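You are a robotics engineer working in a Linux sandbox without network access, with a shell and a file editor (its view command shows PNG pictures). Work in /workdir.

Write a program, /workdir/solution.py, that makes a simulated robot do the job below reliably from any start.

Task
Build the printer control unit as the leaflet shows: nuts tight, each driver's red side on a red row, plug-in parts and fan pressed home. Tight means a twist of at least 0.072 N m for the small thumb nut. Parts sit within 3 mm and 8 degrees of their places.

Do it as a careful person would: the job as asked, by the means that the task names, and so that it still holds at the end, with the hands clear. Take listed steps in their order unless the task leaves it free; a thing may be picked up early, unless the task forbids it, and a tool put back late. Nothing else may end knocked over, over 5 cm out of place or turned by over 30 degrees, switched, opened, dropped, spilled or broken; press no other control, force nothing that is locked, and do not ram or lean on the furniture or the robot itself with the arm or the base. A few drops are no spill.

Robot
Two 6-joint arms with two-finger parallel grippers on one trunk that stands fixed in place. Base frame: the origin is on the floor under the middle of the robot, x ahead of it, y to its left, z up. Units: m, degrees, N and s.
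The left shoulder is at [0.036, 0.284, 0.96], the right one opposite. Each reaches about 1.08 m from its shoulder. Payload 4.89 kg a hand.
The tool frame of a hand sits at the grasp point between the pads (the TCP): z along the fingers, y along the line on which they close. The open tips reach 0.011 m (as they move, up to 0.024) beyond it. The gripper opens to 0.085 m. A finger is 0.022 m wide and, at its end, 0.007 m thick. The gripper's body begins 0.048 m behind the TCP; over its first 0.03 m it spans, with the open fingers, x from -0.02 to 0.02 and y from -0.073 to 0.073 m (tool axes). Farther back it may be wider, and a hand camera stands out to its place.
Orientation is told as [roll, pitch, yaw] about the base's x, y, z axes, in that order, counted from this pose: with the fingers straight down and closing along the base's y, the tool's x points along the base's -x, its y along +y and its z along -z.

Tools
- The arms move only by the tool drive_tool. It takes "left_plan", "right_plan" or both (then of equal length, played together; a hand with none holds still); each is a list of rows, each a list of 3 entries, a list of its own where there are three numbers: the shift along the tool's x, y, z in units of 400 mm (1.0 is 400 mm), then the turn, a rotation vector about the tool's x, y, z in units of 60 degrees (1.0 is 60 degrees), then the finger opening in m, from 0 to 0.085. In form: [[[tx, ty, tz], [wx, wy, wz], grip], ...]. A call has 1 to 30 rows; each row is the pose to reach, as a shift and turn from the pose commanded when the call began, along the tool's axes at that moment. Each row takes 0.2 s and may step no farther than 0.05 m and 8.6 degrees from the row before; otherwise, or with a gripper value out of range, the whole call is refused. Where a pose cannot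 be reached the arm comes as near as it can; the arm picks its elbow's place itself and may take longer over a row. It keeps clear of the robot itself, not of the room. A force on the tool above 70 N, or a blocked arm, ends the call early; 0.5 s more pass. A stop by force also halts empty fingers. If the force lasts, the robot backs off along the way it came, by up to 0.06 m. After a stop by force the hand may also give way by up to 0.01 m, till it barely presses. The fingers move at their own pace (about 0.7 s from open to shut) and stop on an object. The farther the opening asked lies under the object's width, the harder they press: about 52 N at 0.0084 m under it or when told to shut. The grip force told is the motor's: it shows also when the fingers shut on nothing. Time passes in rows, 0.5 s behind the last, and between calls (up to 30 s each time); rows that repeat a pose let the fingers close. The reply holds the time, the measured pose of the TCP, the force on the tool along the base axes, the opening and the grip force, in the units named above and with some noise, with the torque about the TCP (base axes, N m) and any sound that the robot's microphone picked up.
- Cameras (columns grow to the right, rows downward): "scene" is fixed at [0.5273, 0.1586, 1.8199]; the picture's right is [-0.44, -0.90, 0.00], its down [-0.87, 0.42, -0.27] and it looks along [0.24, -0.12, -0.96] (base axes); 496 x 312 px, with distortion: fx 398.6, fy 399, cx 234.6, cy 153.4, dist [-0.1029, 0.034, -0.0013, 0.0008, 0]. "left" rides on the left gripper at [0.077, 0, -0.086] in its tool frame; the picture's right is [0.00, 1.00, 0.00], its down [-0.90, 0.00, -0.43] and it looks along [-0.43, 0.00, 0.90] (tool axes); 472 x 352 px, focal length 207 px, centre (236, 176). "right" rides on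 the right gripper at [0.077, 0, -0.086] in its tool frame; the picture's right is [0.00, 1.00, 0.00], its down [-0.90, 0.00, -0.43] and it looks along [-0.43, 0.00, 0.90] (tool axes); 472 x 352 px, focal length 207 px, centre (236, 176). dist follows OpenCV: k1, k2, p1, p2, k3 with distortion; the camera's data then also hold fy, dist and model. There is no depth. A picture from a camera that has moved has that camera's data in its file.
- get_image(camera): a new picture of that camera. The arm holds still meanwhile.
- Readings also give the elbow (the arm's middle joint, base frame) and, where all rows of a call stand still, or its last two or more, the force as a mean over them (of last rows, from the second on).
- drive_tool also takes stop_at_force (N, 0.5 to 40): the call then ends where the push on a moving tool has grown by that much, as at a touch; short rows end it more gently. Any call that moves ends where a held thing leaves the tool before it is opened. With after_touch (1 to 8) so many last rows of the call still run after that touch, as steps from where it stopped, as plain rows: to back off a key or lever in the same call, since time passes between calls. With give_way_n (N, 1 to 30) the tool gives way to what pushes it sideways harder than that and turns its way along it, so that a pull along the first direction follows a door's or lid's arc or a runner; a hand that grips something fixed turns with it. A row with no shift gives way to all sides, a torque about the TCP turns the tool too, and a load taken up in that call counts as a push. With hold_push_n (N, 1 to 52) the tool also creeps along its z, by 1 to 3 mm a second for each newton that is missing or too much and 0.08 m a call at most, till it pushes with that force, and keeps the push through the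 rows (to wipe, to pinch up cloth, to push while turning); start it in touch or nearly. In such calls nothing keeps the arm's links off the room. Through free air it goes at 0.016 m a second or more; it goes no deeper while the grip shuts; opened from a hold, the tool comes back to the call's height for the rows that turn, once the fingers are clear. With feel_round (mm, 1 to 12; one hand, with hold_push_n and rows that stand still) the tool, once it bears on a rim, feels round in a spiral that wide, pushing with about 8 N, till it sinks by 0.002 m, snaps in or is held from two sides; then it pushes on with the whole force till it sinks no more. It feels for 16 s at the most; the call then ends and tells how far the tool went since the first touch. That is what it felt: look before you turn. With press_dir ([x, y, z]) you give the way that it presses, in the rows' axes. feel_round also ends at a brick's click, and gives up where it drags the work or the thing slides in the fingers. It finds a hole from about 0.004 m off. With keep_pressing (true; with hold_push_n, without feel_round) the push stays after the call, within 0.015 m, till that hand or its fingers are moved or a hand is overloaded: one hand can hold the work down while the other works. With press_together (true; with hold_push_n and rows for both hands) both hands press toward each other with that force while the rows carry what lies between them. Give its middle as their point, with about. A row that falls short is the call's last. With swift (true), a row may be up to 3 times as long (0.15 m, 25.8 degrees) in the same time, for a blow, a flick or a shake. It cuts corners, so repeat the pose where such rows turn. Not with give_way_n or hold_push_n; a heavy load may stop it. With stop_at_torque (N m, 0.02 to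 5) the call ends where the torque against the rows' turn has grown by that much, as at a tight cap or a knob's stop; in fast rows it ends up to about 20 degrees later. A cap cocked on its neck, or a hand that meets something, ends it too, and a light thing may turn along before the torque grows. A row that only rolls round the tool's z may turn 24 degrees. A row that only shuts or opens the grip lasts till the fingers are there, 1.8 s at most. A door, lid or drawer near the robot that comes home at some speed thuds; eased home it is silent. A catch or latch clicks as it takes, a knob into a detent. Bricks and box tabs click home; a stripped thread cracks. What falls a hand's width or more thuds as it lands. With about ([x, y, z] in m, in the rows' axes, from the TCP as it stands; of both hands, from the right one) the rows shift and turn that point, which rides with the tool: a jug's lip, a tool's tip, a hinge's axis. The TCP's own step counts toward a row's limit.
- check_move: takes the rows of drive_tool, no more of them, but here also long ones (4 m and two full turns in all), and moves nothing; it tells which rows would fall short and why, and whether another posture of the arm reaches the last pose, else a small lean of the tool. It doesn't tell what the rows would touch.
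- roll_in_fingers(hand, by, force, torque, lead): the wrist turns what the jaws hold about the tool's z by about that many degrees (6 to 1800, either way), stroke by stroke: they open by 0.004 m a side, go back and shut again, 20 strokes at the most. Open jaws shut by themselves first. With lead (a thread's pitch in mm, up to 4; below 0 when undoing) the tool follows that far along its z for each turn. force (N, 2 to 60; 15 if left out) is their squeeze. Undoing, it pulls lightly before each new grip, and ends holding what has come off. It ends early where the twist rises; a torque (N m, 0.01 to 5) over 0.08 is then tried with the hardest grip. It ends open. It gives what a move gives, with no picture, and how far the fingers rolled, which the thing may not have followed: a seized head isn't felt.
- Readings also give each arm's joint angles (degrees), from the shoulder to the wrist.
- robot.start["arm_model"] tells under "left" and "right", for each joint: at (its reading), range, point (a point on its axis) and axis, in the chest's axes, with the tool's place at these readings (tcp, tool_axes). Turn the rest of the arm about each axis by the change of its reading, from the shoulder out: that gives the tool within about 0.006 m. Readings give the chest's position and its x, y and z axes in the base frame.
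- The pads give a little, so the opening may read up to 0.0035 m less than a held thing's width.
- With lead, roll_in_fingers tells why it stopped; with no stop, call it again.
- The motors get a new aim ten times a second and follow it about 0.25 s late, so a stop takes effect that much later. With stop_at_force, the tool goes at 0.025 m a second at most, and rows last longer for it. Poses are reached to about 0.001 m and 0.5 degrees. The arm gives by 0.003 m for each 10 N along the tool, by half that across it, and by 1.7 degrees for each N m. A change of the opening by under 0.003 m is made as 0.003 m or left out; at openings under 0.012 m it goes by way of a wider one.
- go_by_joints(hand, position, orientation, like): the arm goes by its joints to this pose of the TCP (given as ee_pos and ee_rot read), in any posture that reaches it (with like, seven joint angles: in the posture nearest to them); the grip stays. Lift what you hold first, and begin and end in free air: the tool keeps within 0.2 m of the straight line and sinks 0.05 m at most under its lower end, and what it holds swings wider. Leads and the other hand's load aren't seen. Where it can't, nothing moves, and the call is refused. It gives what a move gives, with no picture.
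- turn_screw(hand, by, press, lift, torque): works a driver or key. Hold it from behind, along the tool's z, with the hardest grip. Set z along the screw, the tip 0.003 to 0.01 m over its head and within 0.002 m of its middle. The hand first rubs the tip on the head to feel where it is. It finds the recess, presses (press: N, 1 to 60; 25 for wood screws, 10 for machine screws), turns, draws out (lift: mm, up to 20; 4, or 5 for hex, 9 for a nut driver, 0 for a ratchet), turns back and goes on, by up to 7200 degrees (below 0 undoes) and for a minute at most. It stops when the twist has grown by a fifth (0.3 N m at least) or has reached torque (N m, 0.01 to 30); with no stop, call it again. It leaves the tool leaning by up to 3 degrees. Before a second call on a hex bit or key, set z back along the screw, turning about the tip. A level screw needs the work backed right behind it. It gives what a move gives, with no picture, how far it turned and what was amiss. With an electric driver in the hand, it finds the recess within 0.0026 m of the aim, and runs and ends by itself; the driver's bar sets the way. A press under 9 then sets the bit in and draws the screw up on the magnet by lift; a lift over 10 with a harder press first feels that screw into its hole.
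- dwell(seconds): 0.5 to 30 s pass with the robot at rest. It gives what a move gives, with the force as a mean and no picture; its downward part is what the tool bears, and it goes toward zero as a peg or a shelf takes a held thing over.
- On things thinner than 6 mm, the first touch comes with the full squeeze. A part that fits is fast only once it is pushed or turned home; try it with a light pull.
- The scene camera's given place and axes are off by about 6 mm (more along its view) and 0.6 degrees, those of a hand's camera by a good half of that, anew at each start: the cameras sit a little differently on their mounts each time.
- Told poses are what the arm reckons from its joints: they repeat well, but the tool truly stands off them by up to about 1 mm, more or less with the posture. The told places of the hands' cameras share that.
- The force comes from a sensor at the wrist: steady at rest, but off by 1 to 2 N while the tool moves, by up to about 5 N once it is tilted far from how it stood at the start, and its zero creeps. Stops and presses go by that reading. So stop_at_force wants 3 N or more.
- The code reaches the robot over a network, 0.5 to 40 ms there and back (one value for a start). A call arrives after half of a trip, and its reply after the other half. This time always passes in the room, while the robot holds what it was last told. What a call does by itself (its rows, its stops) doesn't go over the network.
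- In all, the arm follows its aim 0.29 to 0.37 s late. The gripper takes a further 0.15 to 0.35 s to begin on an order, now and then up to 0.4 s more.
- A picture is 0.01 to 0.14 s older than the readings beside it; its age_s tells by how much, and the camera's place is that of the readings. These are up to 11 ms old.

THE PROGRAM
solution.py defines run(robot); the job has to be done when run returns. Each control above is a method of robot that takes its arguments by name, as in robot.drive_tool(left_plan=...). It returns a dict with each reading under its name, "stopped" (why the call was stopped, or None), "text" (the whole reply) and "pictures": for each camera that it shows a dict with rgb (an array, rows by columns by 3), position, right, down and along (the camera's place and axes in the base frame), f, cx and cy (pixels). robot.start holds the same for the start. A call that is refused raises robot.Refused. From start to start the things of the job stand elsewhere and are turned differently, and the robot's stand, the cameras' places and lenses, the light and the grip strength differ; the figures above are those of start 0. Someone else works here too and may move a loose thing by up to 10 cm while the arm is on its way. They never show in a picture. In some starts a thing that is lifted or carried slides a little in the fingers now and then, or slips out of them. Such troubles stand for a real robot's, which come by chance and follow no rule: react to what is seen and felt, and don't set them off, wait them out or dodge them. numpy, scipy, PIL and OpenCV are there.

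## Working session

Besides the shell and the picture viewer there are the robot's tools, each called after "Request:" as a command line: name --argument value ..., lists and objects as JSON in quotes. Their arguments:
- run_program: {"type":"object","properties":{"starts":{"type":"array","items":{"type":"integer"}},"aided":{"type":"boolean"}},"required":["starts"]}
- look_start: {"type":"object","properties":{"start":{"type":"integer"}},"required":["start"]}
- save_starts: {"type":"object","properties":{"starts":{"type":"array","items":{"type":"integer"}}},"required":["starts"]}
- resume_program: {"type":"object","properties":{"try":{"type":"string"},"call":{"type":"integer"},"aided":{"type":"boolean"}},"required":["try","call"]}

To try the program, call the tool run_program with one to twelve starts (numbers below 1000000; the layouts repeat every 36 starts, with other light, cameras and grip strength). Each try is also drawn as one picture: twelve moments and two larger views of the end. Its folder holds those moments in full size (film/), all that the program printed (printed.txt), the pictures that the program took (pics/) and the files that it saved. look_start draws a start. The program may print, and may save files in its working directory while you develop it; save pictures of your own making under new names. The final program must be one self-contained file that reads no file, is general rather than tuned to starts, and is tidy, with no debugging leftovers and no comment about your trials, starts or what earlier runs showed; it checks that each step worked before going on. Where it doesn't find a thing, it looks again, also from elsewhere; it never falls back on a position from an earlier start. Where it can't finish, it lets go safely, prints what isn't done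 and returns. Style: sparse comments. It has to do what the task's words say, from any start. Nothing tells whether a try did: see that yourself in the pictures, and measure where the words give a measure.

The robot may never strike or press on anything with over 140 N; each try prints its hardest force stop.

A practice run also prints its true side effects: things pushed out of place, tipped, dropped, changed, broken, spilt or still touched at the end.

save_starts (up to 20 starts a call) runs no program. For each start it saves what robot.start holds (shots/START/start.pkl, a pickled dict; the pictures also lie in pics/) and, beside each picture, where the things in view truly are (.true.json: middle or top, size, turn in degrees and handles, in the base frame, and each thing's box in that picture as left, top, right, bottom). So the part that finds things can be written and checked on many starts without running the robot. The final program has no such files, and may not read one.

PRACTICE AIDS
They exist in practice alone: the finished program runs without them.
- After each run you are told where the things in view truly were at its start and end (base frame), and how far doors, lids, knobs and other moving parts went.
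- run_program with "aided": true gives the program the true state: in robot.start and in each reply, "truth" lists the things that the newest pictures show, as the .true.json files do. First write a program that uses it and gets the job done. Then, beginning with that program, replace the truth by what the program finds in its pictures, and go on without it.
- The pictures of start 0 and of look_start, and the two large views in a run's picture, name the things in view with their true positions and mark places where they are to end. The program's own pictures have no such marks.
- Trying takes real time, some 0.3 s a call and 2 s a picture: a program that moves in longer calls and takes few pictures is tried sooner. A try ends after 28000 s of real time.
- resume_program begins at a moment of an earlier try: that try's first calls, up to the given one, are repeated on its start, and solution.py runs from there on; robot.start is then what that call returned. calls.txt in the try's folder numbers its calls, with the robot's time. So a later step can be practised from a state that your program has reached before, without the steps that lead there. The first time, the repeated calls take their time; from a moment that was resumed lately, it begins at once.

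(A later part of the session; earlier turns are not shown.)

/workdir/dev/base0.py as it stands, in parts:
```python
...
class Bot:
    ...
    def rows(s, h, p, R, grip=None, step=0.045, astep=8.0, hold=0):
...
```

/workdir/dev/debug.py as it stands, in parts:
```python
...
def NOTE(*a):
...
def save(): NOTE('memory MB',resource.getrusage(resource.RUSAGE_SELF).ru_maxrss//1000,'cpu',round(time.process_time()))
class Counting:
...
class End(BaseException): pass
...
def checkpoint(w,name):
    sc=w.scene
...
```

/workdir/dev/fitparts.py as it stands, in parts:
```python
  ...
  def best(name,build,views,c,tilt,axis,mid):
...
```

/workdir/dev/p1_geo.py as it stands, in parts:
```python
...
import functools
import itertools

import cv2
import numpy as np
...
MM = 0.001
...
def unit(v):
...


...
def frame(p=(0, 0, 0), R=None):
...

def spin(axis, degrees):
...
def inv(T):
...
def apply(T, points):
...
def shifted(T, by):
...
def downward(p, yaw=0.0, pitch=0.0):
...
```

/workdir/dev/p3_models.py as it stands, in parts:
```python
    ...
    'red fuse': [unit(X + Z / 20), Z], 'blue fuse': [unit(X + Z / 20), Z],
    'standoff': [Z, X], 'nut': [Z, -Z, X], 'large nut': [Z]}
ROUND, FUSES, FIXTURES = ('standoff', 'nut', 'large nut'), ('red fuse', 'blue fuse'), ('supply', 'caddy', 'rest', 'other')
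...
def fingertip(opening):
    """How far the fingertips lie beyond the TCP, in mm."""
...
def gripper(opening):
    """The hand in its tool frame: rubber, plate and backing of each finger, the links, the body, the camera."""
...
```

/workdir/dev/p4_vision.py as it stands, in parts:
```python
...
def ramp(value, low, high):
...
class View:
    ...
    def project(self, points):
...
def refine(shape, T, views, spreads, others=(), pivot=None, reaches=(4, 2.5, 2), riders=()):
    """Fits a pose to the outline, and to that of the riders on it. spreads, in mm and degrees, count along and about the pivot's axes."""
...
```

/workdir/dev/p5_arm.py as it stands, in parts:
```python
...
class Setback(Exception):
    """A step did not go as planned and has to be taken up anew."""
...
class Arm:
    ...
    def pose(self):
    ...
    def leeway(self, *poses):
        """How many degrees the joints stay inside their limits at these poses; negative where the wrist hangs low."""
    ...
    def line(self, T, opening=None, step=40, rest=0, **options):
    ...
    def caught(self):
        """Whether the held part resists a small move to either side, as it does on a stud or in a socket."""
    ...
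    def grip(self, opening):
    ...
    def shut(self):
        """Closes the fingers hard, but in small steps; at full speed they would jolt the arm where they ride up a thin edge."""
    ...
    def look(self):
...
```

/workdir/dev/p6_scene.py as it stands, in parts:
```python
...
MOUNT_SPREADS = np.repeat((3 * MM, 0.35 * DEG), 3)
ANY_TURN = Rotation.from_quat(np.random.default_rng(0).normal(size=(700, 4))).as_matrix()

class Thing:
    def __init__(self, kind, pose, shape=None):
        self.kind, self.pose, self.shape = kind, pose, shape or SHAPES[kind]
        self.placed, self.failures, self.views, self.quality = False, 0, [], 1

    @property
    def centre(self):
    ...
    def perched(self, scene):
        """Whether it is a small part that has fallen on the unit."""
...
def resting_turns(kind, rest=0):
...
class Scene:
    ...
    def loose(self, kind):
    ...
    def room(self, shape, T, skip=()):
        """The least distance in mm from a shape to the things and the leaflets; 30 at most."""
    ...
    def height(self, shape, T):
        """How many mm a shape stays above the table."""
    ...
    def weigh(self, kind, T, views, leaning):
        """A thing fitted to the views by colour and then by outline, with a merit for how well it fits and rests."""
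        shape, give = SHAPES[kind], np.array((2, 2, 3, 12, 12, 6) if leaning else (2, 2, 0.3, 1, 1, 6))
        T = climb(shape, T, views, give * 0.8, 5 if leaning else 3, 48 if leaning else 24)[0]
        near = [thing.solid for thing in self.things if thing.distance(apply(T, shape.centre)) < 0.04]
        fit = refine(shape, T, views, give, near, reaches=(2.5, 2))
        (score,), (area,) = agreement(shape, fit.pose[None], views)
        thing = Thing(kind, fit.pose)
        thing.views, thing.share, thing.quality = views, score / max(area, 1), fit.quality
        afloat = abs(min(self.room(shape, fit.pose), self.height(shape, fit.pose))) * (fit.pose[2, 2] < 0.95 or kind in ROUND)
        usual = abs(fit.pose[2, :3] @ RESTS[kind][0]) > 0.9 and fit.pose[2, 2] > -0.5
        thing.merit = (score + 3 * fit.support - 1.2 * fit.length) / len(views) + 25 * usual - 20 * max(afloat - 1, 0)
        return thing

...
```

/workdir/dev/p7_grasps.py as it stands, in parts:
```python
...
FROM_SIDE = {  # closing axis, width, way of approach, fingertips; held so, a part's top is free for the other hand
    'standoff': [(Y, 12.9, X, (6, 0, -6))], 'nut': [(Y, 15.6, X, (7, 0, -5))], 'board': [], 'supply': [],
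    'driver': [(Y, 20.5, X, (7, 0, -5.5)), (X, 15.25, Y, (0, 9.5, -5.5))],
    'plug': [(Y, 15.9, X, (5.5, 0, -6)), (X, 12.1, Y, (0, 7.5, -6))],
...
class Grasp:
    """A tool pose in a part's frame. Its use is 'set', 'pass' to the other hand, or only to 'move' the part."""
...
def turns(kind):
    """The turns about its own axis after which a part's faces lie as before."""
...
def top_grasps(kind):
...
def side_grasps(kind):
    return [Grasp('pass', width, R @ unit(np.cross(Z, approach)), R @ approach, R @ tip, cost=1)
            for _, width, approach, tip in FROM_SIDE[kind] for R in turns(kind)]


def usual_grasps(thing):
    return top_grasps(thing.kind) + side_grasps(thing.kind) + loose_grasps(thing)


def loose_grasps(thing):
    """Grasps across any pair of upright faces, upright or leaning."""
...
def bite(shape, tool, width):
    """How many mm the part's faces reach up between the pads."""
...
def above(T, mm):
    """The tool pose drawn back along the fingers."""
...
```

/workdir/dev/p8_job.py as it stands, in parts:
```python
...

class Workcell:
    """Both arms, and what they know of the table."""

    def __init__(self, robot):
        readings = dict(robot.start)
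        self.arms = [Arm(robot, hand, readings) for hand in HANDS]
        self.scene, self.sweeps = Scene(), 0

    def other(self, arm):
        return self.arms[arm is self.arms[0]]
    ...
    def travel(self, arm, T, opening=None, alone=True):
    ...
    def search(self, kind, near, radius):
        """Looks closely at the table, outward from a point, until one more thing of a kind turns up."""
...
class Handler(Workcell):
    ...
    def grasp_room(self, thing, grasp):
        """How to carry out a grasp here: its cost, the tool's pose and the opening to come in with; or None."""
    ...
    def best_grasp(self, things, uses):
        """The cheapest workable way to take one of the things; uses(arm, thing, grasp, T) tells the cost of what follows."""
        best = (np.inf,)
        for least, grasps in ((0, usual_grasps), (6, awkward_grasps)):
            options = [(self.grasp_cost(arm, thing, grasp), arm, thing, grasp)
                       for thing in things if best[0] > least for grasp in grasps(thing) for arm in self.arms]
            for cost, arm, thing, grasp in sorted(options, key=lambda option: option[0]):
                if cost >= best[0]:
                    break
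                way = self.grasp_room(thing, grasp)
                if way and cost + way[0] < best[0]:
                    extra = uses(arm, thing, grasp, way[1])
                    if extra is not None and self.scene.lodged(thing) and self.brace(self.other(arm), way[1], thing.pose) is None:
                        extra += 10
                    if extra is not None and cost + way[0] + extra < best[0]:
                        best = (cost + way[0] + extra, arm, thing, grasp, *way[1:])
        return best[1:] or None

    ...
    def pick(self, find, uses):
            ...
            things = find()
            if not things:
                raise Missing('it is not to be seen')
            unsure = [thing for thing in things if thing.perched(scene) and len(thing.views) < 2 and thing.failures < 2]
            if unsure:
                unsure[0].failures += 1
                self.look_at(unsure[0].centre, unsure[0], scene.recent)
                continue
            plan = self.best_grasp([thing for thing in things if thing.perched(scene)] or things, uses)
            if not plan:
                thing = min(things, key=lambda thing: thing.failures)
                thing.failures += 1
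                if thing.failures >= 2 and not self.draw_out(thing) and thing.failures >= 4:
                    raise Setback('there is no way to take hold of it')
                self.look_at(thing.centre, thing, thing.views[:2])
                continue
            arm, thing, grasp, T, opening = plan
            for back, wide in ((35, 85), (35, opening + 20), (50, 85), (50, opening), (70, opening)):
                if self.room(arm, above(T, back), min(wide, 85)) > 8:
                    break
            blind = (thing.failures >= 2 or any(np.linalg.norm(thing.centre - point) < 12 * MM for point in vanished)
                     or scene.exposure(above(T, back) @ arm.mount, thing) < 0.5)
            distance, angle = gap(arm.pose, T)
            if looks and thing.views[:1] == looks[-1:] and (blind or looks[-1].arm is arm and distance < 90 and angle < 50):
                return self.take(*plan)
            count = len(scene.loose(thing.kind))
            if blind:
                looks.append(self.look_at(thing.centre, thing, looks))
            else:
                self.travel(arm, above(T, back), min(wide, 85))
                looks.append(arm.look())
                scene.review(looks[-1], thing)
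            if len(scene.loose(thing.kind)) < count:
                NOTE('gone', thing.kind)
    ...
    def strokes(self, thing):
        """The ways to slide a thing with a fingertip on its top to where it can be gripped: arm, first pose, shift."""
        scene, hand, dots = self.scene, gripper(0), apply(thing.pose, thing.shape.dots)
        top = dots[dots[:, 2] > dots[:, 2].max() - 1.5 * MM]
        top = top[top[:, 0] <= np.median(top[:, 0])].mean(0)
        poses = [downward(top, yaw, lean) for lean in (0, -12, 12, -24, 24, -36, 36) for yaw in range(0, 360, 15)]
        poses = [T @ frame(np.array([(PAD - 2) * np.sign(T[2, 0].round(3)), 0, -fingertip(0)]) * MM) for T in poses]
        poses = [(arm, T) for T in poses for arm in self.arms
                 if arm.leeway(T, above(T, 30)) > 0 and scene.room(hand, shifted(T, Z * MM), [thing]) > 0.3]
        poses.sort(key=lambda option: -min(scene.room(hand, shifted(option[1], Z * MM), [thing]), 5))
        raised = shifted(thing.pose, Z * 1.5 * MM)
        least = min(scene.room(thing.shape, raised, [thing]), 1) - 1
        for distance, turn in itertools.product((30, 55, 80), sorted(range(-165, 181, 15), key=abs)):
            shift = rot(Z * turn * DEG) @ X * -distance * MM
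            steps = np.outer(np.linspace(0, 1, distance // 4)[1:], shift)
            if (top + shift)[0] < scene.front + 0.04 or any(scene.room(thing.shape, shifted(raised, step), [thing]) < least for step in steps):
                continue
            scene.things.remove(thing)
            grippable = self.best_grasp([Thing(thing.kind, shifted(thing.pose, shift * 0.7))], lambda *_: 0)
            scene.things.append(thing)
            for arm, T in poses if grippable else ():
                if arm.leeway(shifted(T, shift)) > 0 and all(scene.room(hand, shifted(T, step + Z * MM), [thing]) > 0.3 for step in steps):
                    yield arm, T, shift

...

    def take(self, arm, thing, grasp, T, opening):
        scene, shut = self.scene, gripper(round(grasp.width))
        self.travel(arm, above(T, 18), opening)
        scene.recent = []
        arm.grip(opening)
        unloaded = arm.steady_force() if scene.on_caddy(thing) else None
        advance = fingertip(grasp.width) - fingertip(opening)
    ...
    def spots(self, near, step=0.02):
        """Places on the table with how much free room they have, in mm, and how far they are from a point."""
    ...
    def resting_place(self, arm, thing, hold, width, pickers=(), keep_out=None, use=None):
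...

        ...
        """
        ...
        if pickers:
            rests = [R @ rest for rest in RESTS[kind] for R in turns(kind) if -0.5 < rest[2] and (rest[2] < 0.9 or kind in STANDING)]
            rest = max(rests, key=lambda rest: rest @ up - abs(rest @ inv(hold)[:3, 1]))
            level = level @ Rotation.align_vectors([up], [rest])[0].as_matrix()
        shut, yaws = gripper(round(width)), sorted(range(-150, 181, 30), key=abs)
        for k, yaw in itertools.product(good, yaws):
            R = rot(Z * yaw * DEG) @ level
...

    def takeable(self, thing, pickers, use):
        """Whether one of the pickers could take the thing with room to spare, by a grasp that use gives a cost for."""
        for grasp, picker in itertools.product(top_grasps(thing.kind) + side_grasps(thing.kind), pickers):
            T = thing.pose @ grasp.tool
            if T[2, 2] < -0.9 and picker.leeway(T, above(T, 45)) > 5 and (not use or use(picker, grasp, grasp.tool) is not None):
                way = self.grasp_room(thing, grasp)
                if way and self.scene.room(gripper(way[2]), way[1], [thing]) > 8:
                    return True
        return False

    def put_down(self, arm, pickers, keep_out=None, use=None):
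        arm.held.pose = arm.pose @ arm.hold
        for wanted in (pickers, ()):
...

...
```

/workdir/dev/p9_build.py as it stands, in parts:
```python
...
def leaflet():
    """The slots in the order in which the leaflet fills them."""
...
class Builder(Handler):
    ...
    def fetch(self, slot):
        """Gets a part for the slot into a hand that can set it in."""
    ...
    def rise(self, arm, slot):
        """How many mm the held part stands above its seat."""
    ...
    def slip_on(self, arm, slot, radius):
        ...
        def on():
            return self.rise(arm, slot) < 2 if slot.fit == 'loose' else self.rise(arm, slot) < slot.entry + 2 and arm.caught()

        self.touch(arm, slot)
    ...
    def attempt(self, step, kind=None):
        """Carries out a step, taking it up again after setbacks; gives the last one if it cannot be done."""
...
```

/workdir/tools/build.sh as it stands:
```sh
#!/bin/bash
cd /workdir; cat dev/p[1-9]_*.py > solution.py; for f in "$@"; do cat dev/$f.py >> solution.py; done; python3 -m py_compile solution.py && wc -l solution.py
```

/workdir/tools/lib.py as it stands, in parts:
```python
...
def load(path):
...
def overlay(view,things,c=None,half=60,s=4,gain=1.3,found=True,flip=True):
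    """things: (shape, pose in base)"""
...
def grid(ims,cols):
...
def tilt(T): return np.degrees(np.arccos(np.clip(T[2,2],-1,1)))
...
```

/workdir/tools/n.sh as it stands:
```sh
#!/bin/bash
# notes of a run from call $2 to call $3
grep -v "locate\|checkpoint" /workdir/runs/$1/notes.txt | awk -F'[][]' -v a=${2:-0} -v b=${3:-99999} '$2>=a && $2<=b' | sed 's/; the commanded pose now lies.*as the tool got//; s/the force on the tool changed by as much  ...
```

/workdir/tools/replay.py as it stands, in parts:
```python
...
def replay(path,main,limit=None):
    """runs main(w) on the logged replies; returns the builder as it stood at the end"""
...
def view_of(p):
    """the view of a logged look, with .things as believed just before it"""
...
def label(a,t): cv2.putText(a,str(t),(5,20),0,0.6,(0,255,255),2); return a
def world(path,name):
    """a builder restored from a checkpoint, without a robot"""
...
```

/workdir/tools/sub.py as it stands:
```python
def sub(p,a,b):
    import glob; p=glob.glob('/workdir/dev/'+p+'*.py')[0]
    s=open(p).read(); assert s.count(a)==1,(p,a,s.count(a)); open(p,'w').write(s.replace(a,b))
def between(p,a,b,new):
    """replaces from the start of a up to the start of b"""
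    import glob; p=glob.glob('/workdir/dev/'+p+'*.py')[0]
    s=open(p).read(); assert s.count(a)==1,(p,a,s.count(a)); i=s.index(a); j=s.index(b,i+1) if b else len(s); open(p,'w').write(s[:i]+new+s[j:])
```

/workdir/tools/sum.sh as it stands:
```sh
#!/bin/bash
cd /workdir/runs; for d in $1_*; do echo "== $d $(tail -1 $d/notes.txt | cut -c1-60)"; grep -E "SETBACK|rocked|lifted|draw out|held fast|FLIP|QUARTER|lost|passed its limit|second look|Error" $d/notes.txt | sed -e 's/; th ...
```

```bash
cd /workdir; cat > /tmp/a.py <<'E'
exec(open('/workdir/tools/replay.py').read())
D=pickle.load(open('/tmp/nuts.pkl','rb'))
sh=SHAPES['nut']; rows=[]; ims=[]
for n,(run,what,p,table,c) in enumerate(D):
    if what!='held': continue
    v=view_of(p); others=[t.solid for t in v.things]
    T=v.tool@p['hold']; pivot=frame(apply(v.tool,Z*(fingertip(15.6)-4)*MM),v.tool); mid=frame(apply(T,Z*6*MM),v.tool)
    q=[]
    for pitch in (0,180,90,-90,58,-58):
        S=mid@spin(Y,pitch)@inv(mid)@T
        q.append(max(refine(sh,pivot@frame(X*x*MM)@inv(pivot)@S,[v],(1.5,0.25,1,0.7,0.3,0.7),others,pivot,(3,2,1.5)).quality for x in (-2,0,2)))
    rows.append((n,run[-2:],p['call'],np.array(q),v.arm.width))
    if (run[-2:],p['call']) in (('47',216),('47',293),('47',360),('51',436),('50',255),('44',160)) or len(ims)<3: ims.append(label(overlay(v,[],c=v.project(apply(T,Z*6*MM)),half=30,s=5),f"{run[-2:]} {p['call']}"))
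for n,r,c,q,w in rows:
    if q[0]-q[1:].max()<0.08: print(n,r,c,q.round(2),w)
print(len(rows),np.percentile([q[0]-q[1] for n,r,c,q,w in rows if not(r=='47' and c>280 or r=='51' and c>400)],[0,5,25,50]))
grid(ims[:8],4)
E
python3 /tmp/a.py
```

```text
19 47 251 [0.31 0.38 0.41 0.25 0.3  0.26] 15.6
21 47 256 [0.42 0.36 0.28 0.23 0.31 0.31] 15.6
22 47 258 [0.41 0.39 0.29 0.29 0.34 0.28] 15.6
25 47 293 [0.29 0.43 0.27 0.41 0.24 0.31] 16.0
26 47 295 [0.33 0.44 0.22 0.4  0.19 0.34] 16.0
28 47 360 [0.36 0.56 0.35 0.41 0.22 0.38] 16.0
29 47 362 [0.38 0.56 0.29 0.43 0.15 0.41] 16.0
31 47 430 [0.38 0.54 0.28 0.4  0.18 0.4 ] 16.0
32 47 432 [0.38 0.54 0.27 0.43 0.15 0.42] 16.0
36 47 500 [0.31 0.37 0.27 0.32 0.19 0.32] 15.6
37 47 502 [0.38 0.49 0.3  0.36 0.18 0.4 ] 15.6
38 47 505 [0.29 0.32 0.26 0.26 0.18 0.28] 15.6
39 47 519 [0.33 0.41 0.25 0.34 0.16 0.32] 15.6
40 47 521 [0.31 0.36 0.27 0.31 0.2  0.31] 15.6
42 47 589 [0.37 0.59 0.37 0.41 0.24 0.41] 15.6
43 47 591 [0.34 0.54 0.33 0.4  0.22 0.39] 15.6
45 47 690 [0.36 0.56 0.38 0.45 0.27 0.39] 15.6
46 47 692 [0.36 0.55 0.34 0.4  0.13 0.4 ] 15.6
50 47 764 [0.29 0.48 0.31 0.35 0.21 0.34] 16.0
51 47 766 [0.29 0.37 0.28 0.3  0.16 0.33] 16.0
54 47 832 [0.31 0.39 0.3  0.3  0.18 0.34] 16.0
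55 47 834 [0.27 0.3  0.22 0.2  0.17 0.27] 16.0
56 47 836 [0.28 0.3  0.27 0.26 0.16 0.29] 16.0
57 47 849 [0.32 0.41 0.26 0.33 0.17 0.34] 16.0
58 47 851 [0.28 0.32 0.27 0.24 0.14 0.32] 16.0
60 47 918 [0.31 0.43 0.31 0.33 0.21 0.33] 15.6
110 51 436 [0.23 0.27 0.26 0.21 0.33 0.18] 12.200000000000001
111 51 438 [0.25 0.32 0.24 0.24 0.33 0.21] 12.200000000000001
112 51 440 [0.23 0.25 0.2  0.23 0.31 0.19] 12.200000000000001
113 51 443 [0.26 0.31 0.24 0.25 0.33 0.22] 12.200000000000001
114 51 458 [0.22 0.3  0.23 0.27 0.32 0.22] 12.200000000000001
115 51 460 [0.24 0.25 0.23 0.29 0.34 0.18] 12.200000000000001
116 51 471 [0.3  0.28 0.3  0.25 0.34 0.24] 12.200000000000001
121 46 189 [0.4  0.37 0.36 0.32 0.31 0.31] 15.8
122 46 191 [0.41 0.35 0.29 0.29 0.3  0.28] 15.8
135 49 153 [0.48 0.4  0.32 0.32 0.34 0.41] 15.6
137 49 184 [0.5  0.46 0.36 0.32 0.4  0.4 ] 15.6
138 49 186 [0.47 0.4  0.36 0.28 0.32 0.4 ] 15.6
144 49 261 [0.45 0.49 0.39 0.34 0.36 0.4 ] 15.6
145 49 263 [0.51 0.46 0.35 0.32 0.32 0.42] 15.6
154 50 227 [0.43 0.34 0.35 0.3  0.39 0.34] 15.6
157 50 258 [0.42 0.46 0.41 0.34 0.29 0.37] 15.6
158 50 260 [0.43 0.37 0.36 0.27 0.33 0.27] 15.6
164 50 336 [0.5  0.46 0.39 0.36 0.32 0.43] 16.0
183 52 217 [0.47 0.4  0.34 0.27 0.27 0.34] 15.6
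190 52 279 [0.49 0.43 0.35 0.31 0.31 0.4 ] 15.299999999999999
211 40 283 [0.54 0.48 0.42 0.34 0.26 0.41] 16.0
220 42 183 [0.49 0.46 0.41 0.36 0.29 0.44] 15.6
221 42 185 [0.45 0.41 0.33 0.31 0.38 0.36] 15.6
237 44 194 [0.53 0.46 0.36 0.36 0.29 0.38] 15.699999999999998
244 44 260 [0.5  0.49 0.42 0.37 0.31 0.43] 16.0
249 45 159 [0.55 0.5  0.46 0.37 0.26 0.5 ] 15.6
253 45 192 [0.45 0.44 0.41 0.36 0.32 0.39] 15.6
254 45 194 [0.43 0.34 0.32 0.27 0.35 0.3 ] 15.6
261 45 270 [0.37 0.37 0.33 0.27 0.26 0.35] 15.6
107 [-0.0729  0.0012  0.0647  0.1285]
```

View /workdir/v/a.png

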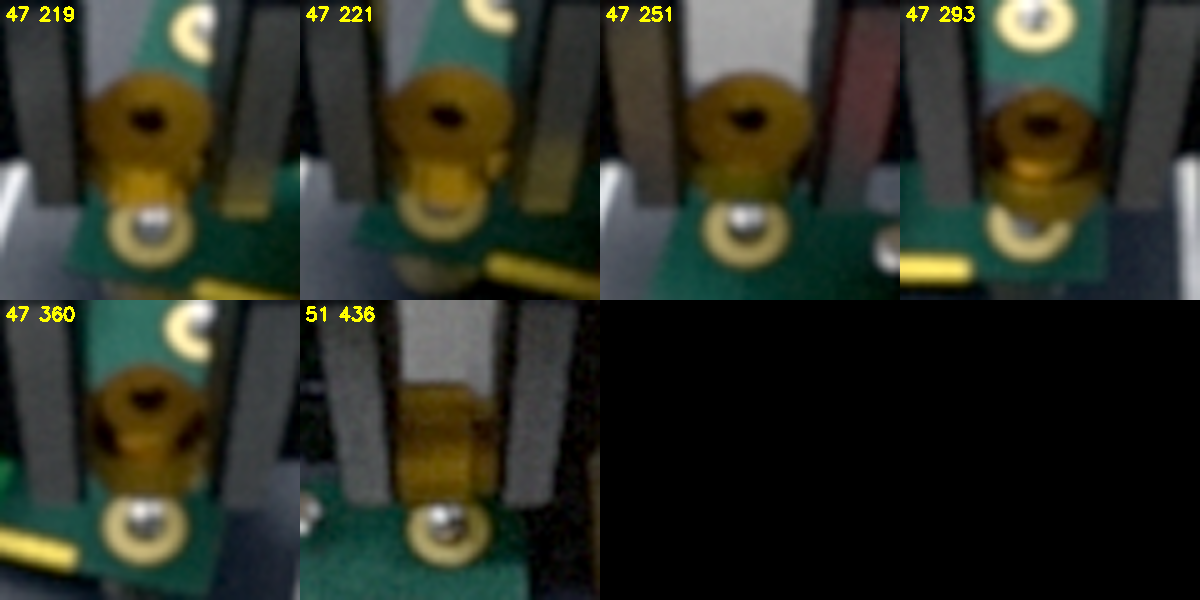

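```bash
cd /workdir; cp -r dev /tmp/dev_031; cat dev/p1_geo.py | head -40; cat > /tmp/e.py <<'E'
exec(open('/workdir/tools/sub.py').read())
sub('p3',"'nut': [Z, -Z, X],","'nut': [Z, -Z, X, unit(X + 0.62 * Z)],")
sub('p7',"""    'standoff': [(Y, 12.9, X, (6, 0, -6))], 'nut': [(Y, 15.6, X, (7, 0, -5))], 'board': [], 'supply': [],
""","")
sub('p7',"for _, width, approach, tip in FROM_SIDE[kind] for R","for _, width, approach, tip in FROM_SIDE.get(kind, ()) for R")
sub('p7',"""def usual_grasps(thing):
    return top_grasps(thing.kind) + side_grasps(thing.kind) + loose_grasps(thing)
""",'''def turning_grasps(thing):
    """Slanting grasps that let one hand give a fallen round part a quarter turn: from its head to its side, or from there to its foot."""
    up = thing.pose[2, 2]
    if thing.kind not in ROUND or up > 0.9 or thing.kind == 'standoff' and up < -0.9:
        return []
    width = FROM_ABOVE[thing.kind][0][1]
    approach, tip = (X + Z, (4.5, 0, 3.4)) if up < -0.7 else (X - Z, (width / 2 - 8.6, 0, 6))
    return [Grasp('move', width, R @ Y, R @ unit(approach), R @ tip, cost=0.5) for R in turns(thing.kind)
            if abs(R[:, 1] @ thing.pose[2, :3]) < 0.14]


def good_grasps(thing):
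    return top_grasps(thing.kind) + side_grasps(thing.kind) + turning_grasps(thing)


def usual_grasps(thing):
    return good_grasps(thing) + loose_grasps(thing)
''')
sub('p8',"""class Workcell:
""",'''def for_at_most(seconds, options):
    """Passes the options on until so much processor time has been spent on them."""
    end = time.process_time() + seconds
    return itertools.takewhile(lambda _: time.process_time() < end, options)


class Workcell:
''')
sub('p8',"for cost, arm, thing, grasp in sorted(options, key=lambda option: option[0]):\n                if cost >= best[0]:","for cost, arm, thing, grasp in for_at_most(40, sorted(options, key=lambda option: option[0])):\n                if cost >= best[0]:")
sub('p8',"for distance, turn in itertools.product((30, 55, 80), sorted(range(-165, 181, 15), key=abs)):","for distance, turn in for_at_most(60, itertools.product((30, 55, 80), sorted(range(-165, 181, 15), key=abs))):")
sub('p8',"""                return self.take(*plan)
""","""                if thing.kind != 'nut' or grasp.use != 'set' or self.gauge(arm, thing, T, opening):
                    return self.take(*plan)
                continue
""")
sub('p8',"""    def take(self, arm, thing, grasp, T, opening):
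""",'''    def gauge(self, arm, nut, T, opening):
        """Tells by the width of a nut's upper end whether it stands upright, which a picture leaves unsure."""
        T = shifted(T, Z * max(nut.pose[2, 3] + (9.5 + fingertip(12)) * MM - T[2, 3], 0))
        self.travel(arm, above(T, 15), opening)
        arm.grip(opening)
        arm.span = 10
        if not arm.line(T, step=4, rest=1, stop_at_force=4):
            arm.shut()
        width = arm.width * arm.gripping
        NOTE('gauge', '%.1f' % width)
        arm.grip(opening)
        arm.line(above(T, 15), step=8)
        if 8 < width < 11:
            nut.pose = shifted(nut.pose @ spin(X, 180), Z * 12 * MM)
        elif width < 14:
            nut.failures, nut.views = nut.failures + 1, []
        return width >= 14

    def take(self, arm, thing, grasp, T, opening):
''')
sub('p8',"""            rests = [R @ rest for rest in RESTS[kind] for R in turns(kind) if -0.5 < rest[2] and (rest[2] < 0.9 or kind in STANDING)]
            rest = max(rests, key=lambda rest: rest @ up - abs(rest @ inv(hold)[:3, 1]))
""","""            closing, approach = inv(hold)[:3, 1:3].T
            rests = [R @ rest for rest in RESTS[kind] for R in turns(kind)
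                     if kind in ROUND or -0.5 < rest[2] and (rest[2] < 0.9 or kind in STANDING)]
            rests = [rest for rest in rests if rest @ approach < -0.55]
            if not rests:
                return None
            rest = max(rests, key=lambda rest: rest @ up - abs(rest @ closing) + 3 * rest[2] * (kind in ROUND))
""")
sub('p8',"for k, yaw in itertools.product(good, yaws):","for k, yaw in for_at_most(8, itertools.product(good, yaws)):")
between('p8',"    def takeable(self","    def put_down(self",'''    def takeable(self, thing, pickers, use):
        """Whether one of the pickers could take the thing with room to spare, to turn it or by a grasp that use gives a cost for."""
        for grasp, picker in itertools.product(good_grasps(thing), pickers):
            T, turning = thing.pose @ grasp.tool, grasp.use == 'move'
            if (T[2, 2] < (-0.6 if turning else -0.9) and picker.leeway(T, above(T, 45)) > 5
                    and (turning or not use or use(picker, grasp, grasp.tool) is not None)):
                way = self.grasp_room(thing, grasp)
                if way and self.scene.room(gripper(way[2]), way[1], [thing]) > 8:
                    return True
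        return False

''')
sub('p9',"""            return self.rise(arm, slot) < 2 if slot.fit == 'loose' else self.rise(arm, slot) < slot.entry + 2 and arm.caught()
""","""            return self.rise(arm, slot) < 2 if slot.fit == 'loose' else 0.5 < self.rise(arm, slot) < slot.entry + 2 and arm.caught()
""")
sub('p1',"import itertools\n","import itertools\nimport time\n")
E
python3 /tmp/e.py; grep -h "touch nut\|felt" runs/0{26,27,30,31}_*/notes.txt | grep -A1 "touch nut" | grep -v "^--" | awk '{if($2=="touch")print "T",$6; else print "F",$4}' | sort -k1,1 -k2,2n | uniq -c | awk '{printf "%s%s(%s) ",$2,$3,$1}'
```

```text
"""Builds the printer control unit: standoffs, mainboard, nuts, drivers, fuses, relay, plugs, fan."""
import contextlib
import functools
import itertools

import cv2
import numpy as np
from scipy.spatial.transform import Rotation

MM = 0.001
DEG = np.pi / 180
X, Y, Z = np.eye(3)
HANDS = ('left', 'right')


# ---------------------------------------------------------------- geometry

def unit(v):
    return v / np.maximum(np.linalg.norm(v, axis=-1, keepdims=True), 1e-12)


def rot(vector):
    return cv2.Rodrigues(np.array(vector, float))[0]


def rotvec(R):
    return Rotation.from_matrix(R[:3, :3]).as_rotvec()


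def frame(p=(0, 0, 0), R=None):
    T = np.eye(4)
    T[:3, 3] = p
    if R is not None:
        T[:3, :3] = R[:3, :3]
    return T


def spin(axis, degrees):
    return frame(R=rot(axis * degrees * DEG))

F-1.9(3) F-1.8(1) F-1.7(1) F-1.4(3) F-1.3(1) F-1.2(2) F-1.1(2) F-0.6(1) F-0.1(1) F0.2(1) F0.5(2) F2.3(1) F3.1(1) F3.9(1) F4.4(2) F4.5(1) F4.6(1) F4.7(1) F4.9(1) F5.1(1) F5.8(1) T2.3(1) T2.8(1) T2.9(1) T3.0(1) T3.1(1) T3.2(2) T3.3(3) T3.4(6) T3.5(7) T3.6(6) T3.7(4) T3.8(7) T3.9(2) T4.0(1) T4.1(5) T4.2(2) T4.3(9) T4.4(2) T4.5(5) T4.6(6) T4.7(2) T4.8(1) T4.9(4) T5.0(2) 
```

```bash
cd /workdir; cat > /tmp/e.py <<'E'
exec(open('/workdir/tools/sub.py').read())
sub('p9',"0.5 < self.rise(arm, slot)","1.4 < self.rise(arm, slot)")
sub('p7',"if thing.kind not in ROUND or up > 0.9 or thing.kind == 'standoff' and up < -0.9:","if thing.kind not in ROUND or up > 0.9:")
sub('p6',"""        self.placed, self.failures, self.views, self.quality = False, 0, [], 1
""","""        self.placed, self.felt, self.failures, self.views, self.quality = False, False, 0, [], 1
        if kind == 'standoff' and pose[:3, 2] @ (Z - X / 3) < 0:
            self.pose = pose @ END_OVER_END
""")
sub('p6',"ANY_TURN =","END_OVER_END = frame(Z * STANDOFF_TOP * MM, spin(X, 180))\nANY_TURN =")
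sub('p8',"""            nut.pose = shifted(nut.pose @ spin(X, 180), Z * 12 * MM)
""","""            nut.pose, nut.felt = self.scene.weigh('nut', nut.pose @ END_OVER_END, nut.views[:1], False).pose, True
""")
sub('p8',"[thing for thing in things if thing.perched(scene)] or things, uses)","[thing for thing in things if thing.perched(scene) or thing.felt] or things, uses)")
sub('p8',"""            arm, thing, grasp, T, opening = plan
""","""            arm, thing, grasp, T, opening = plan
            if thing.felt:
                thing.felt = False
                return self.take(*plan)
""")
sub('p6',"""        usual = abs(fit.pose[2, :3] @ RESTS[kind][0]) > 0.9 and fit.pose[2, 2] > -0.5
""","""        usual = abs(thing.pose[2, :3] @ RESTS[kind][0]) > 0.9 and thing.pose[2, 2] > -0.5
""")
E
python3 /tmp/e.py
cat > tools/chain.py <<'E'
"""plans only: from any attitude and place, does fetch get a part into a setting hand?"""
exec(open('/workdir/tools/replay.py').read())
class Sim(Builder):
    def pick(s,find,uses):
        plan=s.best_grasp(find(),uses)
        if not plan:
            t=find()[0]; st=next(s.strokes(t),None) if t.shape.radius<0.03 and s.log.count('slide')<2 else None
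            if not st: raise Setback('no way')
            t.pose=shifted(t.pose,st[2]); s.log.append('slide'); return s.pick(find,uses)
        arm,thing,grasp,T,opening=plan
        s.travel(arm,T); arm.held,arm.hold,arm.span=thing,inv(T)@thing.pose,grasp.width; s.scene.things.remove(thing)
        s.log.append(f"{arm.hand[0]}:{grasp.use}{np.degrees(np.arccos(-T[2,2])):.0f}b{bite(thing.shape,inv(arm.hold),grasp.width):.0f}"); return arm,grasp
    def travel(s,arm,T,*a,**k):
        arm.readings[arm.hand+'_ee_pos']=T[:3,3]; arm.readings[arm.hand+'_ee_rot']=Rotation.from_matrix(T[:3,:3]@DOWN.T).as_euler('xyz',degrees=True)
    def check_grip(s,arm): pass
    def set_free(s,arm,depth):
        t=arm.held; P=arm.pose@arm.hold; h=s.scene.height(t.shape,P); P[2,3]-=h*MM
        s.log.append(f"down(tilt{tilt(P):.0f},drop{h-15:.0f})"); arm.held=None; s.scene.things.append(Thing(t.kind,P))
    def measure_hold(s,*a): raise End()
def chain(run,cp,slot,rest,xy,yaw):
    w=world(run,cp); w.__class__=Sim; w.log=[]; sl=w.slots[slot]; k=sl.kind; sc=w.scene
    for a in w.arms: a.look=lambda:None
    sc.things=[t for t in sc.things if t.placed or t.kind!=k]
    R=rot(Z*yaw*DEG)@resting_turns(k,rest)[0]; P=frame(np.array([*xy,0.8])-R@SHAPES[k].centre,R); P[2,3]-=sc.height(SHAPES[k],P)*MM
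    if sc.room(SHAPES[k],P)<0: return None
    sc.things.append(Thing(k,P)); t=time.time()
    try: w.fetch(sl); r='ok'
    except End: r='ok'
    except Setback as e: r='FAIL '+str(e)
    return r,time.time()-t,w.log,sc
E
cat > /tmp/a.py <<'E'
exec(open('/workdir/tools/chain.py').read())
rng=np.random.default_rng(0)
for run,cp,slot in (('031_start51','7',8),('031_start47','6',7),('031_start46','placed',0),('031_start50','2',3)):
    sc=world(run,cp).scene; k=leaflet()[slot].kind
    for rest in range(1,len(RESTS[k])):
        n=0
        while n<3:
            xy=rng.uniform((sc.front+0.03,-0.4),(sc.back-0.02,0.4)); yaw=rng.uniform(0,360)
            r=chain(run,cp,slot,rest,xy,yaw)
            if r: n+=1; print(k,rest,xy.round(2),r[0],'%.0fs'%r[1],' '.join(r[2]),flush=True)
E
timeout 560 python3 /tmp/a.py
```

```text
nut 1 [0.66 0.25] ok 4s l:move45b4 down(tilt90,drop4) l:move45b5 down(tilt0,drop1) r:set0b6
nut 1 [0.94 0.25] ok 2s l:move45b5 down(tilt90,drop4) l:move45b6 down(tilt0,drop1) r:set0b6
nut 1 [0.71 0.29] ok 4s l:move45b5 down(tilt90,drop4) l:move45b6 down(tilt0,drop1) r:setnanb6
nut 2 [ 0.75 -0.06] ok 3s r:move0b9 down(tilt58,drop4) r:move13b5 down(tilt0,drop1) r:setnanb6
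nut 2 [0.7  0.14] ok 1s l:move45b5 down(tilt0,drop1) r:setnanb6
nut 2 [0.95 0.15] ok 2s l:move32b2 down(tilt58,drop0) l:move13b6 down(tilt0,drop1) r:setnanb6
nut 3 [0.8  0.31] ok 2s l:move13b5 down(tilt0,drop1) r:set0b6
nut 3 [0.77 0.06] ok 2s l:move13b5 down(tilt0,drop1) r:setnanb6
nut 3 [ 0.92 -0.22] ok 1s r:move32b6 down(tilt58,drop0) r:move13b5 down(tilt0,drop1) r:set0b6
nut 1 [0.74 0.27] ok 1s l:move45b5 down(tilt90,drop4) l:move45b6 down(tilt0,drop1) l:setnanb6
nut 1 [0.78 0.3 ] ok 1s l:move45b5 down(tilt90,drop4) l:move45b6 down(tilt0,drop1) l:set0b6
nut 1 [ 0.81 -0.28] ok 2s r:move45b5 down(tilt90,drop4) r:move45b6 down(tilt0,drop1) r:set0b6
nut 2 [ 0.95 -0.22] ok 7s r:move0b11 down(tilt58,drop7) r:move13b5 down(tilt0,drop1) r:setnanb6
nut 2 [ 0.83 -0.24] ok 1s r:move0b12 down(tilt58,drop5) r:move13b5 down(tilt0,drop1) r:setnanb6
nut 2 [ 0.88 -0.16] ok 2s r:move0b9 down(tilt58,drop4) r:move13b5 down(tilt0,drop1) r:set0b6
nut 3 [0.77 0.35] ok 1s l:move13b5 down(tilt0,drop1) l:setnanb6
nut 3 [0.74 0.1 ] ok 1s r:move13b5 down(tilt0,drop1) l:setnanb6
nut 3 [0.84 0.36] ok 1s l:move13b5 down(tilt0,drop1) l:setnanb6
standoff 1 [0.79 0.1 ] ok 1s l:move15b6 down(tilt90,drop0) r:move45b5 down(tilt0,drop1) l:set0b10
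standoff 1 [ 0.94 -0.03] ok 1s r:move12b10 down(tilt90,drop0) l:move45b5 down(tilt0,drop1) r:set0b10
standoff 1 [0.78 0.19] ok 1s l:move45b5 down(tilt0,drop1) l:set0b10
standoff 1 [ 0.94 -0.31] ok 3s r:move12b10 down(tilt90,drop0) r:move45b5 down(tilt0,drop1) r:set0b10
standoff 1 [0.7  0.38] ok 2s l:move45b5 down(tilt0,drop1) r:set0b10
standoff 1 [ 0.9  -0.02] ok 3s l:move12b10 down(tilt90,drop0) r:move45b5 down(tilt0,drop1) r:set0b10<string>:12: RuntimeWarning: invalid value encountered in arccos
```

```bash
cd /workdir; cat > /tmp/e.py <<'E'
exec(open('/workdir/tools/sub.py').read())
sub('p8',"3 * rest[2] * (kind in ROUND)","3 * round(rest[2] ** 3) * (kind in ROUND)")
E
python3 /tmp/e.py; sed -i 's/np.arccos(-T\[2,2\])/np.arccos(min(-T[2,2],1))/' tools/chain.py
cat > /tmp/a.py <<'E'
exec(open('/workdir/tools/chain.py').read())
rng=np.random.default_rng(int(sys.argv[2]))
for slot in (9,13,15,17,18):
    k=leaflet()[slot].kind; run,cp=sys.argv[1],str(slot-1); sc=world(run,cp).scene
    for rest in range(len(RESTS[k])):
        if k in FUSES and rest: continue
        n=0
        while n<2:
            xy=rng.uniform((sc.front+0.03,-0.35),(sc.back-0.03,0.35)); yaw=rng.uniform(0,360)
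            r=chain(run,cp,slot,rest,xy,yaw)
            if r:
                n+=1
                if r[0]!='ok' or r[1]>20 or len(r[2])>3: print(k,rest,xy.round(2),round(yaw),r[0],'%.0fs'%r[1],' '.join(r[2]),flush=True)
print('done')
E
(timeout 570 python3 /tmp/a.py 031_start50 1 > /tmp/o1 2>&1 & timeout 570 python3 /tmp/a.py 030_start44 2 > /tmp/o2 2>&1; wait); cat /tmp/o1 /tmp/o2
```

```text
driver 3 [ 0.74 -0.01] 353 ok 27s l:move0b3 down(tilt104,drop0) r:pass14b20
plug 1 [ 0.71 -0.09] 114 ok 43s slide l:move12b11 down(tilt90,drop-0) r:pass0b15
plug 3 [0.87 0.11] 155 ok 33s l:move36b10 down(tilt90,drop5) l:pass0b15
relay 2 [ 0.75 -0.13] 208 ok 44s r:move36b12 down(tilt90,drop11) r:pass0b16
done
done
```

```bash
cd /workdir; cat > dev/g10.py <<'E'
LIMIT[0]=14; PLAN=[5,5,0,5,5,0,5,5]
def run(robot):
    w=Builder(Counting(robot)); WORLD.append(w); rng=np.random.default_rng(3); sc=w.scene
    try:
        w.attempt(w.survey); w.attempt(w.position_supply); checkpoint(w,'placed')
        real=sc.loose; keep={}
        for k in ('nut','standoff'):
            ts=sorted(real(k),key=lambda t:-sc.room(t.shape,t.pose,[t])); keep[k]=[t.centre for t in ts[1:]]
        sc.loose=lambda k:[t for t in real(k) if all(np.linalg.norm(t.centre-c)>0.012 for c in keep.get(k,[]))]
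        for n,i in enumerate(PLAN*2):
            if n>=12: break
            slot=w.slots[i]; NOTE('=== cycle',n,slot.kind,[(t.centre.round(3).tolist(),round(float(t.pose[2,2]),2)) for t in sc.loose(slot.kind)]); got=[]
            r=w.attempt(lambda:got.append(w.fetch(slot)),slot.kind)
            if r: NOTE('FAILED',r); continue
            arm=got[0]; arm.look(); NOTE('GOT',arm.width)
            points,free,far=w.spots(arm.pose[:3,3])
            for k in np.argsort(6*ramp(free,70,0)+far/150+8*ramp(points[:,0]-sc.front,0.16,0.08)):
                T=downward(points[k]+Z*rng.uniform(0.055,0.075),rng.uniform(0,360),rng.uniform(40,55))
                if arm.leeway(T)>5 and w.room(arm,T,30)>15: break
            w.travel(arm,T); P=arm.pose@arm.hold; arm.grip(30); arm.held=None; arm.line(above(arm.pose,30))
            w.search(slot.kind,P[:3,3],0.15)
    except End: pass
    except Exception: traceback.print_exc(limit=-2)
    finally: save(); print(sum('SETBACK' in n for n in NOTES),'setbacks')
E
tools/build.sh debug g10; grep -n "^def downward" -A5 dev/p1_geo.py
```

```text
2526 solution.py
76:def downward(p, yaw=0.0, pitch=0.0):
77-    return frame(p, rot(Z * yaw * DEG) @ rot(Y * pitch * DEG) @ DOWN)
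78-
79-
```

Request:
run_program --starts '[50,44]'

```text
start 50: the program ran to its end; ended at 341 s after 170 calls; force stops 0; side effects: none; picture: runs/033_start50/film.png
truly, at the start (base frame, m): power supply middle [0.86, 0.0, 0.758], turned -90.0 degrees; printer mainboard middle [0.895, -0.295, 0.747], turned -102.0 degrees; nylon standoff middle [0.753, 0.133, 0.736], turned 59.0 degrees; nylon standoff middle [0.948, 0.084, 0.736], turned -147.0 degrees; nylon standoff middle [0.674, 0.144, 0.736], turned -150.0 degrees; nylon standoff middle [0.768, -0.023, 0.736], turned -15.0 degrees; small thumb nut middle [0.758, 0.077, 0.736], turned 62.0 degrees; small thumb nut middle [0.875, -0.151, 0.736], turned -46.0 degrees; small thumb nut middle [0.915, -0.175, 0.736], turned 108.0 degrees; small thumb nut middle [0.668, -0.219, 0.736], turned -141.0 degrees; stepper driver middle [0.686, 0.063, 0.737], turned 34.0 degrees; stepper driver middle [0.687, 0.35, 0.737], turned -169.0 degrees; stepper driver middle [0.829, 0.136, 0.737], turned 51.0 degrees; stepper driver middle [0.764, 0.015, 0.737], turned -147.0 degrees; red fuse middle [0.8, 0.393, 0.732], turned 154.0 degrees; blue fuse middle [0.926, 0.389, 0.732], turned -19.0 degrees
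truly, at the end (base frame, m): power supply middle [0.816, -0.014, 0.758], turned -90.0 degrees; printer mainboard middle [0.895, -0.295, 0.747], turned -102.0 degrees; nylon standoff middle [0.753, 0.133, 0.736], turned 59.0 degrees; nylon standoff middle [0.674, 0.144, 0.736], turned -150.0 degrees; small thumb nut middle [0.759, 0.265, 0.736], turned 54.0 degrees; small thumb nut middle [0.814, -0.31, 0.736], turned -156.0 degrees; stepper driver middle [0.686, 0.063, 0.737], turned 34.0 degrees; stepper driver middle [0.687, 0.35, 0.737], turned -169.0 degrees; stepper driver middle [0.829, 0.136, 0.737], turned 51.0 degrees; stepper driver middle [0.76, 0.205, 0.737], turned -148.0 degrees; red fuse middle [0.8, 0.393, 0.732], turned 154.0 degrees; blue fuse middle [0.926, 0.389, 0.732], turned -19.0 degrees; yellow relay middle [0.701, 0.233, 0.737], turned -117.0 degrees; green terminal plug middle [0.873, 0.132, 0.736], turned -146.0 degrees; green terminal plug middle [0.793, -0.179, 0.736], turned -30.0 degrees; orange fan bridge middle [0.71, -0.065, 0.752], turned 1.0 degrees
Traceback (most recent call last):
  File "solution.py", line 2522, in run
    w.travel(arm,T); P=arm.pose@arm.hold; arm.grip(30); arm.held=None; arm.line(above(arm.pose,30))
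    ~~~~~~~~^^^^^^^
  File "solution.py", line 1428, in travel
    raise Setback(f'the {arm.hand} arm did not arrive: {stopped}')
<run_path>.Setback: the right arm did not arrive: stopped in row 12 (right hand): the held thing left the tool; the commanded pose is now the measured one
0 setbacks

start 44: the program ran to its end; ended at 226 s after 117 calls; force stops 0; side effects: none; picture: runs/033_start44/film.png
truly, at the start (base frame, m): power supply middle [0.883, -0.11, 0.758], turned -92.0 degrees; printer mainboard middle [0.895, -0.398, 0.747], turned -90.0 degrees; nylon standoff middle [0.661, -0.26, 0.736], turned 149.0 degrees; nylon standoff middle [0.796, -0.032, 0.736], turned 139.0 degrees; nylon standoff middle [0.661, 0.189, 0.736], turned 87.0 degrees; nylon standoff middle [0.69, 0.12, 0.736], turned -64.0 degrees; small thumb nut middle [0.649, -0.041, 0.736], turned -43.0 degrees; small thumb nut middle [0.702, -0.275, 0.736], turned -46.0 degrees; small thumb nut middle [0.743, -0.337, 0.736], turned -22.0 degrees; small thumb nut middle [0.828, -0.339, 0.736], turned 178.0 degrees; stepper driver middle [0.822, 0.059, 0.742], turned -45.0 degrees; stepper driver middle [0.933, 0.126, 0.737], turned 108.0 degrees; stepper driver middle [0.77, 0.086, 0.737], turned 151.0 degrees; stepper driver middle [0.72, 0.006, 0.737], turned -54.0 degrees; red fuse middle [0.768, 0.361, 0.732], turned 35.0 degrees; blue fuse middle [0.711, 0.091, 0.732], turned 39.0 degrees
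truly, at the end (base frame, m): power supply middle [0.81, -0.085, 0.758], turned -92.0 degrees; printer mainboard middle [0.895, -0.398, 0.747], turned -90.0 degrees; nylon standoff middle [0.661, -0.26, 0.736], turned 149.0 degrees; nylon standoff middle [0.871, 0.359, 0.736], turned -138.0 degrees; small thumb nut middle [0.702, -0.275, 0.736], turned -46.0 degrees; small thumb nut middle [0.743, -0.337, 0.736], turned -22.0 degrees; small thumb nut middle [0.802, -0.41, 0.738], turned -170.0 degrees; stepper driver middle [0.77, 0.086, 0.737], turned 151.0 degrees; stepper driver middle [0.72, 0.006, 0.737], turned -54.0 degrees; yellow relay middle [0.799, 0.309, 0.737], turned 71.0 degrees; green terminal plug middle [0.665, -0.118, 0.736], turned -94.0 degrees; orange fan bridge middle [0.699, 0.281, 0.752], turned 101.0 degrees; grey parts caddy middle [0.865, 0.15, 0.737], turned -90.0 degrees; control unit leaflet middle [1.069, 0.085, 0.863], turned -90.0 degrees; turntable leaflet middle [1.071, 0.515, 0.863], turned 90.0 degrees; board rest middle [0.895, -0.398, 0.736], turned -90.0 degrees
Traceback (most recent call last):
  File "solution.py", line 2522, in run
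    w.travel(arm,T); P=arm.pose@arm.hold; arm.grip(30); arm.held=None; arm.line(above(arm.pose,30))
    ~~~~~~~~^^^^^^^
  File "solution.py", line 1428, in travel
    raise Setback(f'the {arm.hand} arm did not arrive: {stopped}')
<run_path>.Setback: the left arm did not arrive: stopped in row 27 (left hand): the held thing left the tool; the commanded pose is now the measured one
0 setbacks
```

```bash
cd /workdir; tools/n.sh 033_start50 26 999 130; tools/n.sh 033_start44 60 999 130;  python3 tools/calls.py 033_start44 108 118 | cut -c1-170; tools/sum.sh 030 | head -20
```

```text
[26] site [ 0.8151 -0.015   0.7307] ['driver', 'nut', 'standoff']
[32] gauge 0.0
[40] descent standoff set lowest False touched False early -0.2 [-0.5  0.4 -0.2]
[41] grip width 12.8 of 12.9
[53]    | stopped in row 8: the held thing left the tool 
[53] gauge 0.0
[62] descent driver pass lowest False touched False early -0.1 [0.8 0.1 0.2]
[63] grip width 20.4 of 20.5
[75] gauge 15.6
[80] descent nut set lowest False touched False early 0.1 [ 0.2 -0.7  1.4]
[81] grip width 15.6 of 15.6
[93] descent supply set lowest False touched False early 0.3 [-0.3  0.1 -0.8]
[94] grip width 12.1 of 12.0
[95] dragged [ 4.7  1.5 -0.3] 12.1
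[99] === cycle 0 nut [([0.668, -0.218, 0.736], 1.0)]
[105] gauge 16.0
[110] descent nut set lowest False touched False early -0.5 [ 0.2 -0.8 -0.4]
[111] grip width 16.0 of 15.6
[113] GOT 16.0
[118] === cycle 1 nut [([0.781, -0.319, 0.736], -1.0)]
[123] descent nut move lowest True touched True early -2.1 [-0.6 -0.2  2.5]
[125] grip width 15.1 of 15.6
[140] descent nut move lowest True touched False early -2.5 [-0.3  0.7  4.4]
[141] grip width 15.6 of 15.6
[153] gauge 0.0
[161] gauge 15.6
[166] descent nut set lowest False touched False early 0.0 [ 0.1 -1.   0. ]
[167] grip width 15.6 of 15.6
[169] GOT 15.6
[170]    | stopped in row 12: the held thing left the tool 
[170] memory MB 300 cpu 29
[61] === cycle 0 nut [([0.828, -0.339, 0.737], 1.0)]
[67] gauge 0.0
[75] gauge 15.7
[80] descent nut set lowest False touched False early 0.1 [-0.1  0.2  0.7]
[81] grip width 15.7 of 15.6
[83] GOT 15.699999999999998
[88] === cycle 1 nut [([0.798, -0.299, 0.737], 1.0)]
[94] gauge 15.7
[99] descent nut set lowest False touched False early -0.2 [-0.3 -0.3  0.2]
[100] grip width 15.4 of 15.6
[102] GOT 15.4
[107] === cycle 2 standoff [([0.662, 0.19, 0.737], 1.0)]
[113] descent standoff set lowest False touched False early 1.0 [-0.2  0.2  0.6]
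[114] grip width 12.8 of 12.9
[116] GOT 12.8
[117]    | stopped in row 27: the held thing left the tool 
[117] memory MB 283 cpu 23
108 r 22r [ 118.   169.1 -137.4] [ 0.2  0.1 60.3] g85  -> [ 600.1 -439.6  930.7] [-0.2 -0.2 -0.1] F [ 0.7 -0.4  0. ] w85.1 t 207.2  
109 l 15r [ -60.1 -251.6  136.9] [-0.2 -0.4 47. ] g85  -> [661.2 190.5 792.5] [  0.2  -0.1 -46.8] F [0.  0.3 0.7] w85.1 t 210.8  
110 get_image left
111 l 6r [-0.6 -0.2 17.2] [ 0.2  0.2 -1.4] g27  -> [661.7 188.9 774.8] [  0.3  -0.1 -45.3] F [0.1 0.2 0.8] w27.5 t 213.2  
112 l 1r [-0.  0.  0.] [0. 0. 0.] g27  -> [661.7 188.9 774.9] [  0.3  -0.2 -45.3] F [0.1 0.3 0.6] w27.5 t 214.1  
113 l 6r [ 0.9  0.6 17.6] [0.3 0.2 0.1] g27 {'stop_at_force': 4} -> [661.9 190.  758.3] [  0.1   0.4 -45.8] F [-0.2  0.2  0.6] w27.5 t 215.9  
114 l 6r [0 0 0] [0 0 0] g0  -> [661.9 190.3 757.4] [  0.1   0.4 -45.8] F [0.3 0.3 0.4] w12.8 t 218.2  
115 l 6r [  0.1   0.  -27. ] [ 0.  0. -0.] g0 {'stop_at_force': 6} -> [661.7 190.  785. ] [  0.1   0.4 -45.8] F [ 0.1  0.3 -0.1] w12.8 t 220.0  
116 get_image left
117 l 27r [-71.5 234.8 -20. ] [  52.7   13.4 -143. ] g0  -> [879.  303.4 804.9] [ -0.1  40.3 105.7] F [ 0.8  1.1 -0.8] w0.0 t 225.8 stopped in row 27 (left h 
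== 030_start40 [844] memory MB 373 cpu 68
[502] SETBACK red fuse 'the fingers did not get hold of it') take 
[520] SETBACK red fuse 'the fingers did not get hold of it') take 
[725] lifted False [-0.75 -1.02  0.43] [-1.1 -1.4 -0.2] 26.7
[740] SETBACK relay 'the left arm did not arrive: stopped in row 10 (left hand): the held thing left the tool') travel 
[741] lost relay
[786] held fast
== 030_start42 [1005] memory MB 419 cpu 103
[101]   second look [0.32, 0.47, 0.45, 0.45] 0.6
[216] SETBACK nut Moved('the unit is not where it was') sight 
[511]   second look [0.45, 0.79, 0.28, 0.64] 0.0
[588] SETBACK red fuse 'it cannot be set in as it is held') hover 
[777]   second look [0.28, 0.5, 0.41, 0.41] 0.3
[890] SETBACK fan Moved('the unit is not where it was') sight 
[963] SETBACK fan 'it does not go in') insert 
== 030_start44 [806] memory MB 361 cpu 64
[306]   second look [0.37, 0.57, 0.32, 0.6] 0.0
[443] lifted False [-0.38 -0.03  0.47] [-0.6  0.2  0. ] 22.7
[458] SETBACK driver 'the left arm did not arrive: stopped in row 4 (left hand): the held thing left the tool') travel 
[459] lost driver
```

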